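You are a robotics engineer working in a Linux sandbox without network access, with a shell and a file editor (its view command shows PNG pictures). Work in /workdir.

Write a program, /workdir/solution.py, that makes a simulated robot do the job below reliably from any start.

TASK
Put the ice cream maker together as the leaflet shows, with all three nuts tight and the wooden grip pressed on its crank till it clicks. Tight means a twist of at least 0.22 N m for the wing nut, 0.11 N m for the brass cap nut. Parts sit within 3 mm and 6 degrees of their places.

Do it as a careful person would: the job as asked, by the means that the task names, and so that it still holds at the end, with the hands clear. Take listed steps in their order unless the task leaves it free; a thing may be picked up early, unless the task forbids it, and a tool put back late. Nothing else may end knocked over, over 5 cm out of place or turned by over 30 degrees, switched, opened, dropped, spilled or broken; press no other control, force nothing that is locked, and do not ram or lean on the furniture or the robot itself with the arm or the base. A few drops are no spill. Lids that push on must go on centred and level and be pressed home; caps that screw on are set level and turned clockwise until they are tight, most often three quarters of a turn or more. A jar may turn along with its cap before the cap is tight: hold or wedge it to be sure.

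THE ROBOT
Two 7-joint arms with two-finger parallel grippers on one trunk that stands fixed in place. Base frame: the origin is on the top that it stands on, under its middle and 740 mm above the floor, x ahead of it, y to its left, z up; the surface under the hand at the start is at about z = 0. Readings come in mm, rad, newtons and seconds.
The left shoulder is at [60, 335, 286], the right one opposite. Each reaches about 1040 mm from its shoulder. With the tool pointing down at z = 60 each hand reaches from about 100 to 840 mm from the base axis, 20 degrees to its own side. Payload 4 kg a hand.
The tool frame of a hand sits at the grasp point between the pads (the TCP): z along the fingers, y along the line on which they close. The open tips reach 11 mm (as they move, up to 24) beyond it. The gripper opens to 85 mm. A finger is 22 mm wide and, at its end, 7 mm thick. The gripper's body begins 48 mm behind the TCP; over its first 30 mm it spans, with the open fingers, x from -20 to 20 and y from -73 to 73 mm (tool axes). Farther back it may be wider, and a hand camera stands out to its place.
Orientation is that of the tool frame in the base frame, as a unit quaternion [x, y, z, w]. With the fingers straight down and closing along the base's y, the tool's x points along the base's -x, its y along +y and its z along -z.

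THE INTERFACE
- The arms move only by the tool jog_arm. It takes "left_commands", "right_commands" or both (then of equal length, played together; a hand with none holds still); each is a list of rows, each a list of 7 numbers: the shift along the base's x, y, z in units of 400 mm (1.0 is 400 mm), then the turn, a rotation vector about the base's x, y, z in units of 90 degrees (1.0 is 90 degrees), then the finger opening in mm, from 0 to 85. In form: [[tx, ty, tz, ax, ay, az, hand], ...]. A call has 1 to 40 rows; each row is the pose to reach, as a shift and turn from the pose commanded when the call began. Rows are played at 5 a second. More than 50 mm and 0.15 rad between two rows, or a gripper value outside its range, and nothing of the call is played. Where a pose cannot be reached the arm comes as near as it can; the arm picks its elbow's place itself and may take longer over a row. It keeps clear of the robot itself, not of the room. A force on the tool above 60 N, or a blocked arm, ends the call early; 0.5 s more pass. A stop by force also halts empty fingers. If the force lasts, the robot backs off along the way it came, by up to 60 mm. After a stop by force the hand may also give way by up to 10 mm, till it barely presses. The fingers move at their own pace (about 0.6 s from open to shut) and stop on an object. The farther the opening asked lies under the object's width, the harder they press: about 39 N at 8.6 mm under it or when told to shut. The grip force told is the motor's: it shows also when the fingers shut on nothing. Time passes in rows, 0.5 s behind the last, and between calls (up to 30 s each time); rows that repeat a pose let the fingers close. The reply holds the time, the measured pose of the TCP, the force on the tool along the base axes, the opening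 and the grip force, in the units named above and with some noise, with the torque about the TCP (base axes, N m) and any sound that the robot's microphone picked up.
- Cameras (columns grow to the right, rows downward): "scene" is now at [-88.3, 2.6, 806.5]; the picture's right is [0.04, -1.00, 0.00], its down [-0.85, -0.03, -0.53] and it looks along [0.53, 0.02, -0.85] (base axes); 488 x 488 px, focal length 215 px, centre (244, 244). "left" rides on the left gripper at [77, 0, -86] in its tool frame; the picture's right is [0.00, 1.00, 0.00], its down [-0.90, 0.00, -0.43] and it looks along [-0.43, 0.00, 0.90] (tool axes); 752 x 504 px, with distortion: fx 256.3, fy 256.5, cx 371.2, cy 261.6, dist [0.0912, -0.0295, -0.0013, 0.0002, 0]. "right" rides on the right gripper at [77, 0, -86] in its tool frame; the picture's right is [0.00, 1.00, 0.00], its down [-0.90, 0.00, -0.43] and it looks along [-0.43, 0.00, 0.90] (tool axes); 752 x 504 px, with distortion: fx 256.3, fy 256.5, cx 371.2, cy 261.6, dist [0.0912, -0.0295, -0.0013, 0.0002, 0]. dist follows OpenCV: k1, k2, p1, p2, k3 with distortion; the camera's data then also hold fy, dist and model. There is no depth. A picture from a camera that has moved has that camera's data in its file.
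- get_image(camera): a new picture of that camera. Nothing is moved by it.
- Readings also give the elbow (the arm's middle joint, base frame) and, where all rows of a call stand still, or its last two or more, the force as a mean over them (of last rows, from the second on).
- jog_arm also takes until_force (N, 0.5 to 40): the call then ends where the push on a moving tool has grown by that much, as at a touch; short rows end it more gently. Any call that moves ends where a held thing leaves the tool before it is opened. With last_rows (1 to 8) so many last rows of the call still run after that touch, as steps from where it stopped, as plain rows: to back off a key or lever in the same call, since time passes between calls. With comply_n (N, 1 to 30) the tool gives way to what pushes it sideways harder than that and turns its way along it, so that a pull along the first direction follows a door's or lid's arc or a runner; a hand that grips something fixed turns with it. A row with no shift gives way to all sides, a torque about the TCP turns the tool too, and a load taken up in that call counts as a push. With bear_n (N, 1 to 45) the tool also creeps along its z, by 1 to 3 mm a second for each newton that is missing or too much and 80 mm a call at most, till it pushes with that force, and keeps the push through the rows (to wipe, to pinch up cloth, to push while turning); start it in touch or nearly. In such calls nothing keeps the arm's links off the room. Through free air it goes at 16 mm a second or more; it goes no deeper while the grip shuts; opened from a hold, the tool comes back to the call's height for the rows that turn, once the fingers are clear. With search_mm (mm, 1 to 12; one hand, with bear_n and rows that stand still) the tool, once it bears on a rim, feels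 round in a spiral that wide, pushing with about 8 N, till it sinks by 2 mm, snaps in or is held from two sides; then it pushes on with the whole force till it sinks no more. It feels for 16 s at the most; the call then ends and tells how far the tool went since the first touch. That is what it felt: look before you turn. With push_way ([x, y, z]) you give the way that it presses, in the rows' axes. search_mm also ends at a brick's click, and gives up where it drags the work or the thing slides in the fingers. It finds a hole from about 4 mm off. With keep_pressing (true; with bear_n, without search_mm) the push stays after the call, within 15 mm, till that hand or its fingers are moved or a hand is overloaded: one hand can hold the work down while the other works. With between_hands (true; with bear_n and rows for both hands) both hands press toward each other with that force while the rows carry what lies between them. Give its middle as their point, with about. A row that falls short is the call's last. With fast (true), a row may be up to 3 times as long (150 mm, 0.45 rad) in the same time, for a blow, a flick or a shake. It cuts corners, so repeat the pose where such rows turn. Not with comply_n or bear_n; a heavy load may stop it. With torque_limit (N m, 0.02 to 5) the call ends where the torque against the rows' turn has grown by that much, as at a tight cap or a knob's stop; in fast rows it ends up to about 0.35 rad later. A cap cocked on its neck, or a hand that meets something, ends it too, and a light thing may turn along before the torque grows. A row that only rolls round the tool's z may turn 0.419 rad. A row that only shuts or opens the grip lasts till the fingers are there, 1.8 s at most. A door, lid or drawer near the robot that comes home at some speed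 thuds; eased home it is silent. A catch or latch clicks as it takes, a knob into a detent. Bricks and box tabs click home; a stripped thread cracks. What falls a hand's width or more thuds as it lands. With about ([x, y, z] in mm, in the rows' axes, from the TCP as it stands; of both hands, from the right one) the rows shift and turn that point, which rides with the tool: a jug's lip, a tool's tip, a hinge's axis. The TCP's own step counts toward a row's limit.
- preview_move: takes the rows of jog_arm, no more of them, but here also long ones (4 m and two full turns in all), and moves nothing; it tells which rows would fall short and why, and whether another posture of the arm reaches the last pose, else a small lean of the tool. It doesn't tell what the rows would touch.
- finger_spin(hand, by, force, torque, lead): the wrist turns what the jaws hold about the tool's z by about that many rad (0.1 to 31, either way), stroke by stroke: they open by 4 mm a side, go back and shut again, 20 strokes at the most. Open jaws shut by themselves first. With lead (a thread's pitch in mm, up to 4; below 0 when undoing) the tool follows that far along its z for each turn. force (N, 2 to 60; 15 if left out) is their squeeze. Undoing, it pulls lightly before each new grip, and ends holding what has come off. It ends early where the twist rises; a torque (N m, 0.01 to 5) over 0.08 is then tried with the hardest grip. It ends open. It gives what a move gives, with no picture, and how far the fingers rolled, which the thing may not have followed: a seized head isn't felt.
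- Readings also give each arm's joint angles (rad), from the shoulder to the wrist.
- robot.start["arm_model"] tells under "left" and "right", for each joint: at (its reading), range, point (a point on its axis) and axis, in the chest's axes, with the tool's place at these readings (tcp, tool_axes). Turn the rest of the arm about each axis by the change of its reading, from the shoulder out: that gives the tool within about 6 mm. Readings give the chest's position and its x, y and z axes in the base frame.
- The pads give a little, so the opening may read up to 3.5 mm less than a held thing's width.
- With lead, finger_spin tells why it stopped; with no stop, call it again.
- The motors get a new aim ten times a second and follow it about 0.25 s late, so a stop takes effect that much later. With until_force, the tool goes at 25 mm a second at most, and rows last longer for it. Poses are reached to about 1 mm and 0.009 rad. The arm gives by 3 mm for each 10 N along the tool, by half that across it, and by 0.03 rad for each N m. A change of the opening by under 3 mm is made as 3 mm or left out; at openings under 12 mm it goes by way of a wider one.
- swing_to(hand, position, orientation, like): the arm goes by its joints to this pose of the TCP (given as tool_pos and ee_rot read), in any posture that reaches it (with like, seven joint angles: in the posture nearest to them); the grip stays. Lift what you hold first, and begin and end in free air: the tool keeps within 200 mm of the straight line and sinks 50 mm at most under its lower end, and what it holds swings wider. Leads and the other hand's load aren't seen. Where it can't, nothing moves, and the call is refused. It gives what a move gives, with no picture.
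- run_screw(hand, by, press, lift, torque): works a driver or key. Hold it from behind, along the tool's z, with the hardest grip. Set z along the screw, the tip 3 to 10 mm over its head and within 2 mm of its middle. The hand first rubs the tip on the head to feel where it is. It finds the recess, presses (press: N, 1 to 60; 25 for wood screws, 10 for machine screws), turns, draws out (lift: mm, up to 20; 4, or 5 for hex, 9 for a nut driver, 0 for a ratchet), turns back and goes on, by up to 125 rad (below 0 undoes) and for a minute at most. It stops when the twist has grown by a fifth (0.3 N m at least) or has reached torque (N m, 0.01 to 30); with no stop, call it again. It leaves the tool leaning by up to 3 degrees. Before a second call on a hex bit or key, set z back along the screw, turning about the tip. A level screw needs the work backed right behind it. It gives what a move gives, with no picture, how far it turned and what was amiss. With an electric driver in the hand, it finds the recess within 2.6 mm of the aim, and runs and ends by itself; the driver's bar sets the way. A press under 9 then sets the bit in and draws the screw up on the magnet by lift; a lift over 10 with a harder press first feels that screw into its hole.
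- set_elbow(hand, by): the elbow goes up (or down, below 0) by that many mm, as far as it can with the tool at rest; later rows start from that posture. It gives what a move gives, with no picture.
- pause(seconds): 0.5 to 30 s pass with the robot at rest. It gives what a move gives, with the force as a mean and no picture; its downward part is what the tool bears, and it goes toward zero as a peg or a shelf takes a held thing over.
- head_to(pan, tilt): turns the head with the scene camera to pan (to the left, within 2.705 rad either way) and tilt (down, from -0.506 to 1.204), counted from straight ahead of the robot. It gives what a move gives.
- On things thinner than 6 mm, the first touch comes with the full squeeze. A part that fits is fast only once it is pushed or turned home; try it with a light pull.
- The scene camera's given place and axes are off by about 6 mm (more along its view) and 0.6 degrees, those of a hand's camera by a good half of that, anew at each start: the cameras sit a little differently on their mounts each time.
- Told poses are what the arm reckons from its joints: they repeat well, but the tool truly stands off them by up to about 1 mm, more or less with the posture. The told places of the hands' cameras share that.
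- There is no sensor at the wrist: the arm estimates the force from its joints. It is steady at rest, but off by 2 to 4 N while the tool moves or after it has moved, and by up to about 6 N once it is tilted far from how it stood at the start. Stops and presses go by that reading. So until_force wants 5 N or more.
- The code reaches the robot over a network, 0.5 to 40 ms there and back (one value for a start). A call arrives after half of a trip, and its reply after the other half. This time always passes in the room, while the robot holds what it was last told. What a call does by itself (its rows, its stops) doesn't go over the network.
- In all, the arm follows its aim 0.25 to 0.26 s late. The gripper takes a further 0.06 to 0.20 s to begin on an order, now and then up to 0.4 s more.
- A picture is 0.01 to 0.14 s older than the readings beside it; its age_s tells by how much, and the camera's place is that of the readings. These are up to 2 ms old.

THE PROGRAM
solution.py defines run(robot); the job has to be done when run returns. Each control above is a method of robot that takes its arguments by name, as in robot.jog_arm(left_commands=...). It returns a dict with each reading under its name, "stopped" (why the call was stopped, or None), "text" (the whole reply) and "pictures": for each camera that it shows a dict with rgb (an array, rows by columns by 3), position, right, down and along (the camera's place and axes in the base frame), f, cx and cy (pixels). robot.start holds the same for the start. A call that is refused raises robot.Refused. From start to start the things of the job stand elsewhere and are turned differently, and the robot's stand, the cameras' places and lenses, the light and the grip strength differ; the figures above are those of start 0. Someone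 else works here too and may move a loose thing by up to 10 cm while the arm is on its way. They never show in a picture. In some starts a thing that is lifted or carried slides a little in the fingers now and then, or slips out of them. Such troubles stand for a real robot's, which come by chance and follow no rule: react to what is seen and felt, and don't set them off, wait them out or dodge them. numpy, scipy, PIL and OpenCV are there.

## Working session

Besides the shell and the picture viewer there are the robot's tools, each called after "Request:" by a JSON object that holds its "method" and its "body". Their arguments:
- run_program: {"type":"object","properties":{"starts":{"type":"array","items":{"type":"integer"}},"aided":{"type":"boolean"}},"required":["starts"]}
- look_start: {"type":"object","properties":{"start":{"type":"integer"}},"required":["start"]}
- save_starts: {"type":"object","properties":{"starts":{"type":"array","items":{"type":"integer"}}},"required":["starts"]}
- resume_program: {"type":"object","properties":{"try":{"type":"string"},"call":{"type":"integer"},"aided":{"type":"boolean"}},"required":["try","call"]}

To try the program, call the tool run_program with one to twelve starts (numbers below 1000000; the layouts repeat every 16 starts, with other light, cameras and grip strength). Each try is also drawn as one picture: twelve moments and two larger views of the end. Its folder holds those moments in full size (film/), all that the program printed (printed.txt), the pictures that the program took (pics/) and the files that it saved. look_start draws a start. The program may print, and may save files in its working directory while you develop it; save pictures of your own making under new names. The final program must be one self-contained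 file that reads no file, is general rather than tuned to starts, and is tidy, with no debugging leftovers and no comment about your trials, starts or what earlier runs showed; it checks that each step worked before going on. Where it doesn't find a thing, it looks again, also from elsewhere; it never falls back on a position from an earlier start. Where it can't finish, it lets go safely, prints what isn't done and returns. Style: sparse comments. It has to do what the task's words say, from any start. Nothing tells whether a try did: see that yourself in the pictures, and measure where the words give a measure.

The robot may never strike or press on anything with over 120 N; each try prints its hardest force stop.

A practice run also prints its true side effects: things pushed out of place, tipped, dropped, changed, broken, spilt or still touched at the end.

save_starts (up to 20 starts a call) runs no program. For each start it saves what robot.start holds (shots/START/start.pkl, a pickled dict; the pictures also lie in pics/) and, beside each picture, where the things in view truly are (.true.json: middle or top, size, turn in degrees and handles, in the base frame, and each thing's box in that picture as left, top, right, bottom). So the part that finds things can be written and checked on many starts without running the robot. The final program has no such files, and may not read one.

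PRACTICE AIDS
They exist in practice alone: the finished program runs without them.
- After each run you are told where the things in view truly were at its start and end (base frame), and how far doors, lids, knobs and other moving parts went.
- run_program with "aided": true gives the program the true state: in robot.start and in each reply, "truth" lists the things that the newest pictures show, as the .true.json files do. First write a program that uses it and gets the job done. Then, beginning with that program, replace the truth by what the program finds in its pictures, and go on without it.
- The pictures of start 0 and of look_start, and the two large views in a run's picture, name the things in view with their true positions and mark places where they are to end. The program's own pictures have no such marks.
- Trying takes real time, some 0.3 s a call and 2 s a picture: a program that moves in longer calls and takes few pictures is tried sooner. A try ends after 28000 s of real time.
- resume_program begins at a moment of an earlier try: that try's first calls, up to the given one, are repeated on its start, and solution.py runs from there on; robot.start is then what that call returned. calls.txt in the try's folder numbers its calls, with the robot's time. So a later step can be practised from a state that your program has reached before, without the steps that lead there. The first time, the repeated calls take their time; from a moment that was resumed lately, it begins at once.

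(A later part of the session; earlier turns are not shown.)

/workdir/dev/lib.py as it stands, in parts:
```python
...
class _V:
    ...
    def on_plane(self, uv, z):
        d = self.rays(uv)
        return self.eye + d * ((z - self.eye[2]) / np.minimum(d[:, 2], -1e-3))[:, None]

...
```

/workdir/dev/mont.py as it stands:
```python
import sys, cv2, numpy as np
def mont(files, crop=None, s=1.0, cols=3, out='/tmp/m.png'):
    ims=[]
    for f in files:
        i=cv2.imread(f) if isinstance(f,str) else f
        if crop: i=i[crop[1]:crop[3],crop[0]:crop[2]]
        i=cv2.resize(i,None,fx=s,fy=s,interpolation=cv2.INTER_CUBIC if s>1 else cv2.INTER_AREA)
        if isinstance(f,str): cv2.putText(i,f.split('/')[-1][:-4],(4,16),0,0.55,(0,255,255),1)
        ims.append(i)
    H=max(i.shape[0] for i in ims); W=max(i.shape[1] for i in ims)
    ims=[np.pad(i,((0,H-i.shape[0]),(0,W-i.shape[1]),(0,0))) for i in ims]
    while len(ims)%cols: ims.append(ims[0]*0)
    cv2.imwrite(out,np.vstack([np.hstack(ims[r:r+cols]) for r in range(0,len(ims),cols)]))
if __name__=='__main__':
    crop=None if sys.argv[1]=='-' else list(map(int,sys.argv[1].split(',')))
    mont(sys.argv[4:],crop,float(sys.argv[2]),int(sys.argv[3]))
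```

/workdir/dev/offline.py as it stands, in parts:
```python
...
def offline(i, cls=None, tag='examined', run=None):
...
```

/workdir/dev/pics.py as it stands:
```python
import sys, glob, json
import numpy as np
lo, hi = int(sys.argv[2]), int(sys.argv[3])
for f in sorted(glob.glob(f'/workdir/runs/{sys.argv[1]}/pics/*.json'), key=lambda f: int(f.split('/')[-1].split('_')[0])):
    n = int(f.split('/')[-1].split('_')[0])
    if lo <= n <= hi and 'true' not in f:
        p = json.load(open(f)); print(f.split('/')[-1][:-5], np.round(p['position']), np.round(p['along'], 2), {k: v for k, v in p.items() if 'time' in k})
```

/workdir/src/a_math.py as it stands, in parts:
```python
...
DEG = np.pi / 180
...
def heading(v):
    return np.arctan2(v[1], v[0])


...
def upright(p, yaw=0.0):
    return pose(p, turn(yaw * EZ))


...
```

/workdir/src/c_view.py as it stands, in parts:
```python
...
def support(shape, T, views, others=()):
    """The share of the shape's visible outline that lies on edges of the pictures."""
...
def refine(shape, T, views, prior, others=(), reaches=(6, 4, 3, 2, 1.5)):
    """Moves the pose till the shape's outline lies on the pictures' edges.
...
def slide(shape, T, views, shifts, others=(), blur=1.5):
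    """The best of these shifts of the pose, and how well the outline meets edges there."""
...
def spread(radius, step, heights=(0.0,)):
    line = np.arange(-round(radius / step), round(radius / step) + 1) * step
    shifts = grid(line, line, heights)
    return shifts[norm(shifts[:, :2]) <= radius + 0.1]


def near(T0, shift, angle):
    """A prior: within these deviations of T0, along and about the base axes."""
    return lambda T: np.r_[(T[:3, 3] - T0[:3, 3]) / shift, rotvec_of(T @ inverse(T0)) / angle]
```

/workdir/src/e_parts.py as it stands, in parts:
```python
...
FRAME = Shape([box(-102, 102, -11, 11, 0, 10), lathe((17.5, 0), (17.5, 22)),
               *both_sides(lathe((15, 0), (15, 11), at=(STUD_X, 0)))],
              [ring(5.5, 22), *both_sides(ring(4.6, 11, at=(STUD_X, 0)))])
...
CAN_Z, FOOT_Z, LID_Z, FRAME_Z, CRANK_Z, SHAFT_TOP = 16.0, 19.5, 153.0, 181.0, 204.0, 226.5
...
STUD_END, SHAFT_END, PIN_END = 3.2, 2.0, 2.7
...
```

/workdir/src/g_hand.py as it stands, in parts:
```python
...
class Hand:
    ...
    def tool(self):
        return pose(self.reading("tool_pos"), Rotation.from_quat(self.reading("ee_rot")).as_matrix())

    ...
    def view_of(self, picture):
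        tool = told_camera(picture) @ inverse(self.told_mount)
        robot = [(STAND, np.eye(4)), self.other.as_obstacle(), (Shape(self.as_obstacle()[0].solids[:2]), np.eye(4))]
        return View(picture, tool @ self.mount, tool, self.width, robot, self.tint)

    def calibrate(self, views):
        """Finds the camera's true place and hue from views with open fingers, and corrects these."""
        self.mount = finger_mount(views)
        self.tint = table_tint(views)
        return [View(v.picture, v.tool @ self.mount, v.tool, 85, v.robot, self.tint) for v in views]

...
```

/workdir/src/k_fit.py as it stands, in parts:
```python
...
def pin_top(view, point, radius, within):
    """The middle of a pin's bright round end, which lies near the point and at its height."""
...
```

View /tmp/m.png

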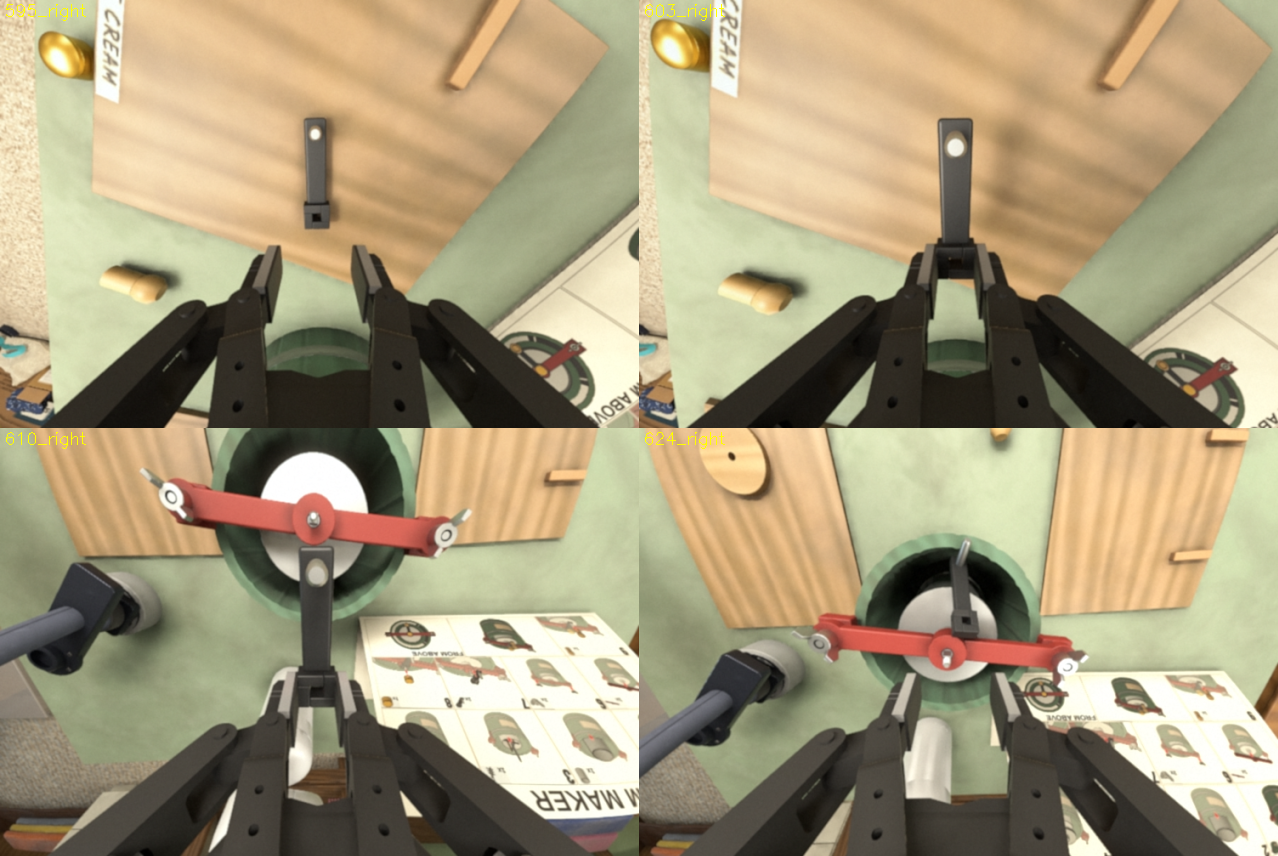

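```bash
cd /workdir && cat > dev/tfinal.py <<'E'
exec(open('/workdir/dev/offline.py').read())
def pic_of(run, name):
    f = f'/workdir/runs/{run}/pics/{name}.png'; p = json.load(open(f[:-3] + 'json')); p['rgb'] = cv2.imread(f)[..., ::-1].copy(); return p
def rebuilt(run):
    """A Job with the calibration of a final run, from its survey pictures."""
    n = int(run.split('start')[1]); c = offline(n, Job)
    files = sorted(glob.glob(f'/workdir/runs/{run}/pics/*.png'), key=lambda f: int(f.split('/')[-1].split('_')[0]))
    for h in c.hands:
        own = []
        for f in files:
            if 'scene' in f and not f.split('/')[-1].startswith('000'): break
            if h.side in f and not f.split('/')[-1].startswith('000'): own.append(h.view_of(pic_of(run, f.split('/')[-1][:-4])))
        h.calibrate(own)
    return c
def view(c, run, name, width=85):
    h = c.hands['right' in name]; c.reply[h.side + '_width'] = width; return h.view_of(pic_of(run, name))
E
cat > /tmp/t5.py <<'E'
exec(open('/workdir/dev/tfinal.py').read())
run = '074_start2011'; c = rebuilt(run)
for name, w, uv in (('580_right', 50, None), ('610_right', 22, (369, 108)), ('624_right', 42, (362, 272)), ('659_right', 23, None)):
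    v = view(c, run, name, w); print(name, 'tool', v.tool[:3, 3], heading(-v.tool[:3, 0]) / DEG)
    if uv: print('  shaft', v.on_plane(uv, 226.5))
    best = max((slide(FRAME, upright([310, -163, 181], a * DEG), [v], spread(14, 1)) for a in range(-60, -40)), key=lambda f: f[0])[1]
    T = refine(FRAME, best, [v], near(best, np.array([1, 1, 0.1]), np.array([0.003, 0.003, 0.04])), (), (2, 1.5)); print('  frame', T[:3, 3], heading(T[:3, 0]) / DEG, support(FRAME, T, [v]))
    if uv: print('  pin_top', pin_top(v, np.r_[T[:2, 3], SHAFT_TOP], SHAFT_END, 4))
E
python3 /tmp/t5.py; python3 dev/pics.py 074_start2011 200 580 | awk '{printf "%s ", $1}'
```

```text
580_right tool [238.63 -81.81 285.67] -127.5902169061525
  frame [ 305.12 -168.74  181.01] -53.3005215519532 0.8617458965969379
610_right tool [ 234.47 -236.93  326.23] -136.4328377896178
  shaft [[ 302.85 -170.44  226.5 ]]
  frame [ 304.51 -168.21  181.01] -53.240229387553846 0.8415850249666478
  pin_top [ 304.51 -168.21  226.5 ]
624_right tool [ 316.57 -167.67  295.6 ] -137.149980877405
  shaft [[ 308.75 -165.91  226.5 ]]
  frame [ 304.08 -169.18  181.  ] -53.32229272669525 0.8343823270598948
  pin_top [ 307.08 -166.43  226.5 ]
659_right tool [333.93 -97.89 285.81] 66.93319853407833
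  frame [ 305.7  -168.01  181.01] -53.26542034671384 0.8460060374086408
202_right 209_right 222_right 228_right 233_right 238_right 241_right 248_right 255_right 267_right 271_right 276_right 279_right 286_right 292_right 300_right 305_right 372_right 377_right 380_right 396_right 400_right 405_right 408_right 414_right 420_right 430_right 434_right 441_left 444_left 449_left 459_left 471_left 475_left 481_right 484_right 491_right 497_right 505_right 509_right 580_right 
```

```bash
cd /workdir; cat > /tmp/t5.py <<'E'
exec(open('/workdir/dev/tfinal.py').read())
run = '074_start2011'; c = rebuilt(run)
for name in '222_right 292_right 300_right 305_right 372_right 497_right 505_right 509_right 580_right'.split():
    v = view(c, run, name, 46)
    best = max((slide(FRAME, upright([310, -163, 181], a * DEG), [v], spread(14, 1)) for a in range(-60, -40)), key=lambda f: f[0])[1]
    T = refine(FRAME, best, [v], near(best, np.array([1, 1, 0.1]), np.array([0.003, 0.003, 0.04])), (), (2, 1.5)); print(name, 'tool', v.tool[:3, 3], '  frame', T[:3, 3], round(heading(T[:3, 0]) / DEG, 1), round(support(FRAME, T, [v]), 2))
E
python3 /tmp/t5.py; sed -n 455,532p runs/074_start2011/calls.txt | grep spin | tr '\n' ';'; grep -h "truly, at the" runs/07[13]_start*/printed.txt | head -1 | cut -c1-100; grep -h "finger_spin.*twist" runs/073_start*/log.txt | sed 's/.*force.: \([0-9]*\).*Mz/\1 Mz/; s/w [0-9].*the twist//' | cut -c1-200 | head -40
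```

```text
222_right tool [ 321.88 -166.45  273.54]   frame [ 314.5  -159.6   181.03] -44.3 0.85
292_right tool [ 355.97 -303.91  263.08]   frame [ 312.86 -160.41  181.02] -44.2 0.91
300_right tool [ 390.65 -239.3   292.96]   frame [ 312.8  -161.27  181.02] -44.5 0.86
305_right tool [ 391.86 -239.25  292.93]   frame [ 312.62 -161.51  181.02] -44.5 0.87
372_right tool [ 390.   -239.72  286.25]   frame [ 306.52 -159.64  181.  ] -42.8 0.69
497_right tool [177.05 -30.92 263.85]   frame [ 314.46 -159.43  181.  ] -45.9 0.82
505_right tool [235.96 -80.88 293.52]   frame [ 313.44 -159.78  181.01] -45.6 0.84
509_right tool [234.72 -80.77 293.18]   frame [ 313.56 -159.57  181.01] -45.6 0.85
580_right tool [238.63 -81.81 285.67]   frame [ 305.12 -168.74  181.01] -53.3 0.86
472 1059.0 s finger_spin;476 1073.2 s finger_spin;480 1088.0 s finger_spin;484 1102.8 s finger_spin;490 1119.2 s finger_spin;494 1134.0 s finger_spin;498 1148.8 s finger_spin;502 1163.7 s finger_spin;507 1179.5 s finger_spin;511 1194.2 s finger_spin;515 1208.8 s finger_spin;519 1223.4 s finger_spin;523 1255.0 s finger_spin;525 1268.0 s finger_spin;527 1280.6 s finger_spin;30 Mz 0.11  at the wrist rose to the torque asked for {'fingers rolled': 1.449, 'strokes': 2}
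30 Mz 0.11  at the wrist rose to the torque asked for {'fingers rolled': 0.017, 'strokes': 2}
30 Mz 0.04  at the wrist rose to the torque asked for {'fingers rolled': 0.192, 'strokes': 2}
30 Mz 0.03  at the wrist rose to the torque asked for {'fingers rolled': 0.035, 'strokes': 2}
15 Mz 0.08  at the wrist rose to the torque asked for {'fingers rolled': 7.173, 'strokes': 6}
15 Mz 0.0  at the wrist rose to the torque asked for {'fingers rolled': 0.401, 'strokes': 2}
15 Mz 0.02  at the wrist rose to the torque asked for {'fingers rolled': 0.035, 'strokes': 2}
30 Mz 0.04  at the wrist rose to the torque asked for {'fingers rolled': 1.85, 'strokes': 3}
30 Mz 0.05  at the wrist rose to the torque asked for {'fingers rolled': 0.384, 'strokes': 2}
30 Mz 0.13  at the wrist rose to the torque asked for {'fingers rolled': 0.035, 'strokes': 2}
30 Mz 0.07  at the wrist rose to the torque asked for {'fingers rolled': 0.017, 'strokes': 3}
30 Mz 0.07  at the wrist rose to the torque asked for {'fingers rolled': 0.017, 'strokes': 2}
15 Mz -0.04  at the wrist rose to the torque asked for {'fingers rolled': 6.981, 'strokes': 5}
15 Mz -0.03  at the wrist rose to the torque asked for {'fingers rolled': 0.035, 'strokes': 2}
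15 Mz -0.02  at the wrist rose to the torque asked for {'fingers rolled': 0.14, 'strokes': 2}
30 Mz 0.0  at the wrist rose to the torque asked for {'fingers rolled': 2.286, 'strokes': 3}
30 Mz -0.01  at the wrist rose to the torque asked for {'fingers rolled': 0.297, 'strokes': 2}
30 Mz -0.15  at the wrist rose to the torque asked for {'fingers rolled': 0.035, 'strokes': 2}
30 Mz -0.01  at the wrist rose to the torque asked for {'fingers rolled': 2.478, 'strokes': 3}
30 Mz 0.0  at the wrist rose to the torque asked for {'fingers rolled': 0.017, 'strokes': 2}
30 Mz -0.03  at the wrist rose to the torque asked for {'fingers rolled': 0.035, 'strokes': 2}
15 Mz -0.11  at the wrist rose to the torque asked for {'fingers rolled': 6.597, 'strokes': 4}
15 Mz -0.17  at the wrist rose to the torque asked for {'fingers rolled': 0.209, 'strokes': 2}
15 Mz -0.02  at the wrist rose to the torque asked for {'fingers rolled': 0.035, 'strokes': 2}
30 Mz -0.15  at the wrist rose to the torque asked for {'fingers rolled': 2.426, 'strokes': 3}
30 Mz -0.2  at the wrist rose to the torque asked for {'fingers rolled': 0.367, 'strokes': 2}
30 Mz -0.07  at the wrist rose to the torque asked for {'fingers rolled': 0.035, 'strokes': 2}
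30 Mz -0.11  at the wrist rose to the torque asked for {'fingers rolled': 1.1, 'strokes': 3}
30 Mz -0.29  at the wrist rose to the torque asked for {'fingers rolled': 0.035, 'strokes': 2}
15 Mz -0.11  at the wrist rose to the torque asked for {'fingers rolled': 6.772, 'strokes': 5}
15 Mz -0.06  at the wrist rose to the torque asked for {'fingers rolled': 0.14, 'strokes': 2}
15 Mz -0.26  at the wrist rose to the torque asked for {'fingers rolled': 0.593, 'strokes': 2}
15 Mz -0.12  at the wrist rose to the torque asked for {'fingers rolled': 0.035, 'strokes': 2}
30 Mz 0.04  at the wrist rose to the torque asked for {'fingers rolled': 1.466, 'strokes': 2}
30 Mz -0.02  at the wrist rose to the torque asked for {'fingers rolled': 0.035, 'strokes': 2}
30 Mz -0.16  at the wrist rose to the torque asked for {'fingers rolled': 1.449, 'strokes': 2}
30 Mz -0.26  at the wrist rose to the torque asked for {'fingers rolled': 0.035, 'strokes': 2}
15 Mz 0.09  at the wrist rose to the torque asked for {'fingers rolled': 7.383, 'strokes': 6}
15 Mz 0.02  at the wrist rose to the torque asked for {'fingers rolled': 0.14, 'strokes': 2}
15 Mz -0.02  at the wrist rose to the torque asked for {'fingers rolled': 0.035, 'strokes': 2}
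```

View /workdir/runs/074_start2012/film.png

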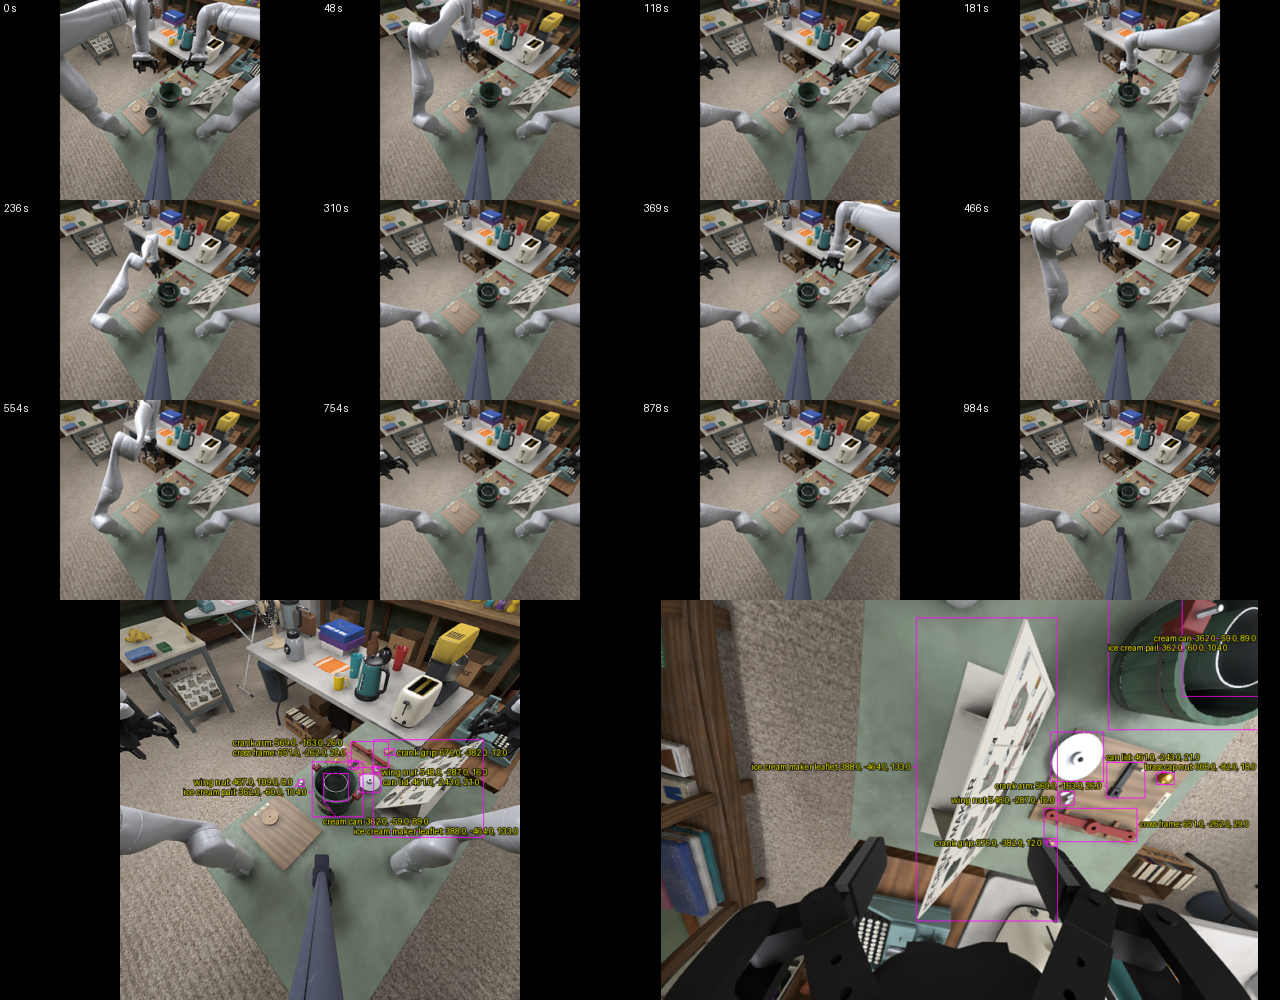

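```bash
cd /workdir && python3 dev/pics.py 074_start2012 30 135; sed -n 60,110p runs/074_start2012/calls.txt | tr '\n' ';'
```

```text
031_left [233. 433. 507.] [ 0.37  0.21 -0.9 ] {}
033_scene [-91.   0. 804.] [ 0.5   0.   -0.87] {}
037_right [ 362. -310.  340.] [-0.    0.83 -0.56] {}
040_right [ 434. -196.  409.] [-0.29  0.5  -0.82] {}
044_right [324. -11. 254.] [-0.72  0.41 -0.57] {}
049_right [146.  96. 332.] [ 0.23 -0.13 -0.96] {}
053_right [104. 143. 309.] [ 0.41 -0.08 -0.91] {}
060_right [103. 143. 293.] [ 0.42 -0.07 -0.9 ] {}
066_right [290. -62. 506.] [-0.03 -0.43 -0.9 ] {}
078_right [417.   5. 314.] [-0.03 -0.43 -0.9 ] {}
084_right [370.  95. 302.] [ 0.13 -0.23 -0.96] {}
091_right [483.   9. 278.] [-0.51  0.29 -0.81] {}
101_left [493.  86. 193.] [-0.3  -0.22 -0.93] {}
107_left [452.  85. 194.] [-0.3  -0.23 -0.93] {}
112_left [452. 200. 320.] [-0.3  -0.23 -0.93] {}
117_left [378. -39. 440.] [-0.14 -0.23 -0.96] {}
121_left [234.  10. 409.] [ 0.5  -0.29 -0.82] {}
126_right [ 402. -261.  434.] [-0.01  0.26 -0.96] {}
129_right [ 633. -289.  425.] [-0.13  0.37 -0.92] {}
133_right [ 233. -434.  506.] [ 0.38 -0.21 -0.9 ] {}
60 173.1 s jog_arm;61 177.0 s jog_arm;62 179.0 s jog_arm;63 180.7 s jog_arm;64 181.4 s jog_arm;65 181.4 s get_image;66 183.0 s jog_arm;67 185.2 s swing_to;68 186.5 s jog_arm;69 188.3 s jog_arm;70 189.0 s jog_arm;71 189.0 s get_image;72 191.0 s jog_arm;73 199.2 s swing_to;74 200.4 s jog_arm;75 201.1 s jog_arm;76 201.1 s get_image;77 204.0 s jog_arm;78 216.2 s swing_to;79 218.1 s jog_arm;80 227.3 s swing_to;81 236.3 s swing_to;82 237.6 s jog_arm;83 238.4 s jog_arm;84 238.4 s get_image;85 239.6 s jog_arm;86 242.3 s jog_arm;87 243.8 s jog_arm;88 245.6 s jog_arm;89 246.3 s jog_arm;90 246.3 s get_image;91 249.4 s jog_arm;92 251.0 s jog_arm;93 251.7 s jog_arm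;94 251.7 s get_image;95 253.3 s jog_arm;96 255.9 s swing_to;97 257.6 s jog_arm;98 258.4 s jog_arm;99 258.4 s get_image;100 273.3 s swing_to;101 274.1 s jog_arm;102 274.1 s get_image;103 278.5 s swing_to;104 293.2 s swing_to;105 294.0 s jog_arm;106 294.0 s get_image;107 296.7 s swing_to;108 297.4 s jog_arm;109 297.5 s get_image;110 310.5 s swing_to;
```

```bash
cd /workdir && P=runs/074_start2012/pics; python3 dev/mont.py - 0.56 3 $P/078_right.png $P/091_right.png $P/101_left.png $P/107_left.png $P/112_left.png $P/117_left.png
```

```text
(no output)
```

View /tmp/m.png

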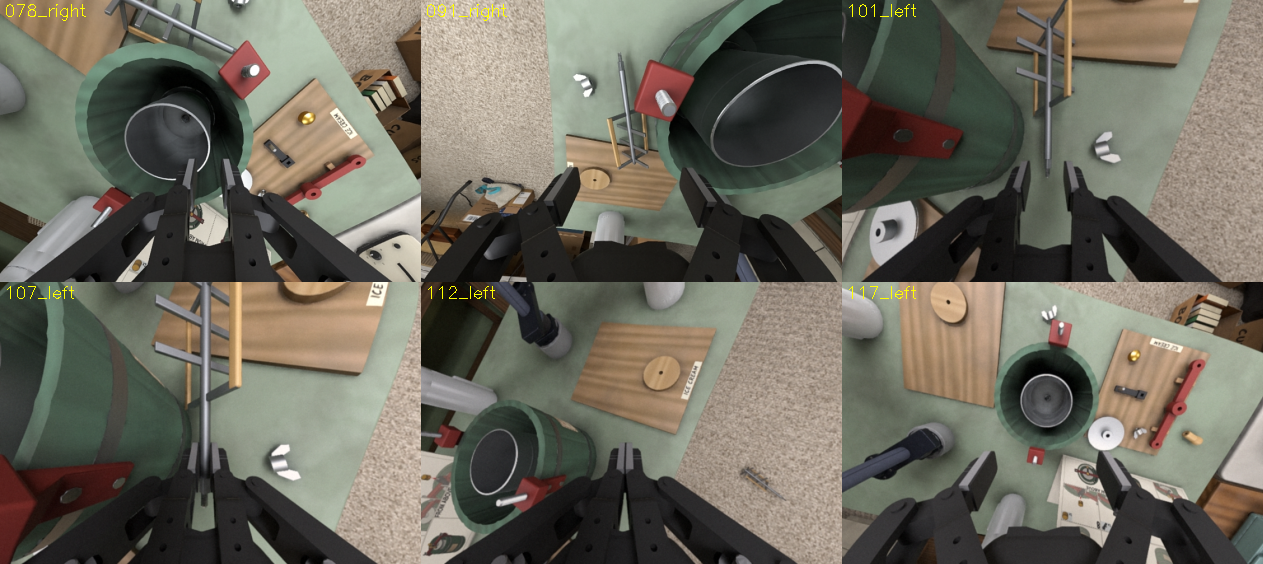

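```bash
cd /workdir && wc -l src/*.py && cat src/k_fit.py
```

```text
   113 src/a_math.py
   138 src/b_shape.py
   320 src/c_view.py
   122 src/d_arm.py
   266 src/e_parts.py
   170 src/f_find.py
   339 src/g_hand.py
   247 src/h_cell.py
   258 src/i_plan.py
   213 src/j_carry.py
   242 src/k_fit.py
   223 src/l_job.py
  2651 total


# ---------------------------------------------------------------- working on the machine

# The room that a hand takes up while it turns the cap nut.
SWEEP = Shape([lathe((28, 214), (28, 240), sides=16), lathe((28, 235), (55, 255), (55, 320), sides=16),
               lathe((103, 315), (103, 420), sides=16)])


LUG_MARKS = np.r_[grid([-124, -100, 100, 124], [-16, 16], [LUG_Z]), grid([-STUD_X, STUD_X], [-4, 4], [STUD_TOP])]
PAIL_MARKS = np.r_[LUG_MARKS, ring(100, RIM_Z, 16)]


def swings(most, step):
    return [upright(0, yaw * DEG) for yaw in range(-most, most + 1, step)]


# How far a part of the machine can be turned from its noted pose.
PLAY = {pail_kind: swings(8, 1),
        dasher_kind: [pose(R=axes(aside + (SHAFT_TOP - FOOT_Z) * EZ, EX)) for aside in spread(16, 4)],
        frame_kind: swings(8, 1), wing_kind: swings(42, 6),
        crank_kind: [T @ pose(R=turn(droop * DEG * EY)) for T in swings(18, 2) for droop in (0, 4, 7.5)]}


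def pin_top(view, point, radius, within):
    """The middle of a pin's bright round end, which lies near the point and at its height."""
    places, ways = point + spread(within, 0.25), ring(1, 0, 16)
    light = np.exp(view.tones[..., 2])
    inner, outer = (sample(light, view.project(places[:, None] + r * ways)).mean(1)
                    for r in (radius - 0.6, radius + 0.6))
    return places[np.argmax(inner - 0.4 * outer)]


def shaft_end(view, middle, others):
    """The top of the dasher's shaft, which leans in the can: its thread is brighter and wider than the bars below."""
    places = np.r_[middle[:2], SHAFT_TOP] + spread(18, 0.5)
    downward = unit(np.r_[middle[:2], FOOT_Z] - places)
    thread = np.concatenate([(places + depth * downward)[:, None] + np.r_[ring(2.2, 0, 12), ring(1, 0, 4)]
                             for depth in (0, 4, 8)], 1)
    shown = view.shows(thread.reshape(-1, 3), others).reshape(thread.shape[:2])
    light = np.sort(np.where(shown, sample(view.tones[..., 2], view.project(thread)), -9), 1)
    return places[np.argmax(light[:, :16].mean(1))]


def round_about(step, twist=0.0):
    """Shifts and turns with which to try again, the smallest first."""
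    shifts = np.r_[[0 * EZ], ring(step, 0, 6)[[0, 3, 1, 4, 2, 5]], ring(2 * step, 0, 10)]
    return np.c_[shifts, np.outer(np.resize([0, 1, -1, 2, -2], len(shifts)) * twist, EZ)]


def centred(T, point):
    return pose([*point[:2], T[2, 3]], T)


class Fitter(Carrier):
    """Brings parts to the machine, feeds them in and checks on them."""

    def sight(self, hand, X):
        """Moves so that the camera looks down on these points of the machine past the held part."""
        A, obstacles = hand.tool, self.obstacles()
        ahead = unit((A @ hand.mount)[:3, 2] * [1, 1, 0])
        left, options = np.cross(EZ, ahead), []
        choices = grid([0, 35, -35, -75, -130, -200, -280], [0, -45, 45, -75, 75], [0, 50], [0, 0.5])
        for along, across, rise, dip in choices:
            T = turned(A, dip * left, A[:3, 3])
            over = (X.mean(0) - apply(T, hand.mount[:3, 3])) * [1, 1, 0]
            T = shifted(T, over + along * ahead + across * left + rise * EZ)
            view = hand.view_from(T)
            shown = view.shows(X, [(hand.held.kind.shape, T @ hand.hold)]) & view.inside(view.project(X), 25)
            options.append((gap(A, T)[0] / 1000 + 3 * dip + between(view.eye - X.mean(0), EZ) - 3 * shown.mean(), T))
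        for _, T in sorted(options, key=lambda option: option[0]):
            q = hand.arm.follow(hand.q, T)
            if q is not None and hand.line_clear(A, T, obstacles) and hand.links_clear(q, obstacles):
                hand.line(T)
                break
        view = self.check_hold(hand)
        self.find_pail(view)
        return view

    def find_pail(self, view):
        before = self.pail.T
        if not self.follow(self.pail, [view]) and not self.seek(self.pail, [view], self.pail.middle):
            raise Trouble("the pail is not where it was")
        self.settle(self.pail, [view])
        # Only the lugs tell the pail's heading.
        if view.shows(apply(self.pail.T, LUG_MARKS), self.occluders(self.pail)).mean() < 0.25:
            self.shift(self.pail, pose(self.pail.T[:3, 3], before))
        elif not self.frame.built_in:
            self.locate(self.pail, view)
        if self.frame.built_in and self.locate(self.frame, view):
            seen = self.frame.T
            self.shift(self.pail, upright(seen[:3, 3] * [1, 1, 0], heading(seen[:3, 0])))
            self.frame.T = seen

    def locate(self, thing, view):
        """Fits a built-in part, whose height is known, to the view; tells whether it shows there."""
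        shape, others = thing.kind.shape, self.occluders(thing)
        starts = thing.T @ PLAY.get(thing.kind, [np.eye(4)])
        fits = [slide(shape, start, [view], spread(4, 0.6), others, 0.7) for start in starts]
        T = max(fits, key=lambda fit: fit[0])[1]
        T = refine(shape, T, [view], near(T, np.array([1, 1, 0.1]), np.array([0.003, 0.003, 0.04])), others, (2, 1.5))
        if support(shape, T, [view], others) < SEEN:
            return False
        self.shift(thing, T)
        return True

    def present(self, thing, marks):
        """Brings the part over its seat and looks at the marks, which are counted from under the seat.

        Gives the hand, the seat and the view.
        """
        hand, rise = self.fetch(thing), SEATS[thing.kind].rise
        for _ in range(3):
            before, hold = self.pail.T, hand.hold
            goal = self.bring(hand, self.seats(thing), rise)
            view = self.sight(hand, apply(centred(before, goal[:3, 3]), marks))
            far, angle = gap(before, self.pail.T)
            if not hand.sure:
                raise Trouble(f"the {thing.kind.name} is not to be made out in the fingers")
            if far + STUD_X * angle < 12 and gap(hold, hand.hold)[1] < 6 * DEG:
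                return hand, self.pail.T @ inverse(before) @ goal, view
        raise Trouble("things do not stay in their places")

    def feed(self, hand, goal, start, end, tries, step=1.5):
        """Lowers the held part from start to end above the goal, trying round about while it is stopped short."""
        over = up(goal, max(start, hand.part[2, 3] - goal[2, 3]))
        if gap(over, hand.part)[0] > 4:
            hand.move(over @ inverse(hand.hold), step=25)
        aims, stops, enough = [moved_by(goal, offset) for offset in tries], [], end + 2.5
        while aims:
            aim = aims.pop(0)
            if len(stops) % 3 == 1:
                self.check_hold(hand)
            hand.ease(up(aim, start) @ inverse(hand.hold))
            hand.move(up(aim, start) @ inverse(hand.hold), step=15, within=1)
            hand.line(up(aim, end - 3) @ inverse(hand.hold), step=step, rest=2, until_force=7)
            self.feel_hold(hand)
            height = hand.part[2, 3] - goal[2, 3]
            if height < enough:
                return aim
            hand.line(up(hand.tool, start - height), step=8)
            # Told heights can be a little off: a stop well below another one was in after all, and is tried again.
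            stops.append((height, aim))
            before, enough = enough, np.clip(height - 3.5, enough, end + 4.5)
            aims = [tried for stop, tried in stops if before <= stop < enough] + aims
        raise Trouble(f"the {hand.held.kind.name} does not go in")

    def release(self, hand, goal):
        """Lets go of a part that is in its seat, and sees that it stays there."""
        thing, T = hand.held, hand.part
        self.let_go(hand)
        thing.T, thing.built_in = thing.kind.twin(centred(goal, T[:3, 3]), T), True
        self.confirm(thing, hand.look())

    def confirm(self, thing, view):
        views = [view]
        while not self.locate(thing, views[-1]):
            if len(views) == 3:
                thing.T, thing.built_in = None, False
                raise Trouble(f"the {thing.kind.name} is not in its place")
            views.append(self.look_at(thing, views))
            self.find_pail(views[-1])

    def hover(self, thing, height, opening, hands, any_yaw=True):
        """Brings a hand over a built-in part; gives the hand and its pose with the TCP at that height on the part."""
        def above(yaw):
            return tool_down(apply(thing.T, height * EZ), heading(thing.T[:3, 0]) + yaw)

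        options = []
        for hand, yaw in itertools.product(hands, np.arange(0, 360, 30 if any_yaw else 180) * DEG):
            cost = hand.arm.postures(above(yaw))[1]
            if len(cost) and is_clear(*carried(hand_balls(opening), above(yaw)), self.obstacles(thing)):
                options.append((cost[0] + np.dot(gap(above(yaw), hand.tool), [0.003, 0.2]), hand, yaw))
        for _, hand, yaw in sorted(options, key=lambda option: option[0]):
            hand.other.park()
            if hand.reach(up(above(yaw), STAND_OFF)):
                hand.jaws(opening)
                self.confirm(thing, hand.look())
                if gap(up(above(yaw), STAND_OFF), hand.tool)[0] > 12:
                    return self.hover(thing, height, opening, hands, any_yaw)
                return hand, above(yaw)
        raise Trouble(f"no way to get at the {thing.kind.name}")

    def straddle(self, nut, hands):
        """Lowers open fingers round a nut on its thread."""
        hand, tool = self.hover(nut, nut.kind.pinches[0].height, 46, hands, any_yaw=not nut.kind.folds)
        hand.move(up(tool, 28), within=1.5)
        if hand.line(tool, step=3, rest=2, until_force=8):
            raise Trouble(f"the fingers do not get round the {nut.kind.name}")
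        return hand

    def screw(self, hand, nut, enough=3):
        """Turns the straddled nut until the twist has stopped it so often, or twice with next to no turn."""
        thread, stops, rolled = THREADS[nut.kind], 0, 0.0
        height = hand.tool[2, 3] - nut.T[2, 3]
        while stops < min(enough, 2 + (rolled > 0.2)):
            if nut.T[2, 3] < thread.home - 5 * thread.pitch:
                nut.T = up(nut.T, thread.home - nut.T[2, 3])
                raise Trouble(f"the {nut.kind.name} turns without getting tight")
            # Round wings, the fingers go back wide open and by just half a turn.
            if nut.kind.folds and hand.roll_room < 2.4:
                hand.jaws(50)
                hand.roll(-np.pi)
            # The hand can creep up with a nut that has not taken yet, so the first turn is made stroke by stroke.
            taken = nut.T[2, 3] < thread.start - thread.pitch
            stroke = min(hand.roll_room - 0.9, np.pi) if nut.kind.folds else 4 * np.pi if taken else 2.2
            place = [*nut.T[:2, 3], max(nut.T[2, 3], thread.home) + height]
            hand.move(tool_down(place, heading(-hand.tool[:3, 0])), within=1.5)
            rolled, stopped = hand.spin(by=stroke, force=thread.squeeze, torque=thread.torque, lead=thread.pitch)
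            nut.T = up(nut.T @ upright(0, -rolled), -thread.pitch * rolled / (2 * np.pi))
            stops = stops + 1 if stopped else 0
        if nut.T[2, 3] > thread.home + 2 * thread.pitch:
            raise Trouble(f"the {nut.kind.name} is stuck above its seat")
        nut.T = up(nut.T, thread.home - nut.T[2, 3])

    def locate_crank(self, view):
        """Notes the crank as level, for it droops only till the cap nut clamps it."""
        found = self.locate(self.crank, view)
        self.crank.T = upright(apply(self.pail.T, CRANK_Z * EZ), heading(self.crank.T[:3, 0]))
        return found

    def cage(self, aside, lean):
        """The tool's pose with the crank's pin between its fingers, which come from outside."""
        pin = apply(self.crank.T, [PIN_X, 0, PIN_TOP - 10])
        return back(tool_down(pin, heading(-self.crank.T[:3, 0]) + aside, lean), 15)

    def bracing(self):
        """How to hold the crank while the other hand is over the cap nut: hand, angles and posture."""
        obstacles = self.obstacles(self.crank)
        options = []
        for hand, angles in itertools.product(self.hands, grid(np.arange(-60, 61, 15), [55, 65, 75]) * DEG):
            T = self.cage(*angles)
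            strain = (hand.arm.strain(T[None, :3, 3], T[None, :3, 2])
                      + hand.other.arm.strain(self.cap.T[None, :3, 3], -EZ[None]))
            options.append((strain[0] + angles[0] ** 2 + 2 * hand.outward * T[1, 2], hand, angles, T))
        for cost, hand, angles, T in sorted(options, key=lambda option: option[0]):
            balls = carried(hand_balls(30), [T, back(T, 40)])
            if np.isfinite(cost) and is_clear(*balls, [*obstacles, (SWEEP, self.pail.T)], 3):
                found = hand.posture_for(T, obstacles, ([back(T, STAND_OFF)],))
                if found:
                    return hand, angles, found[1]
        raise Trouble("no way to hold the crank")
```

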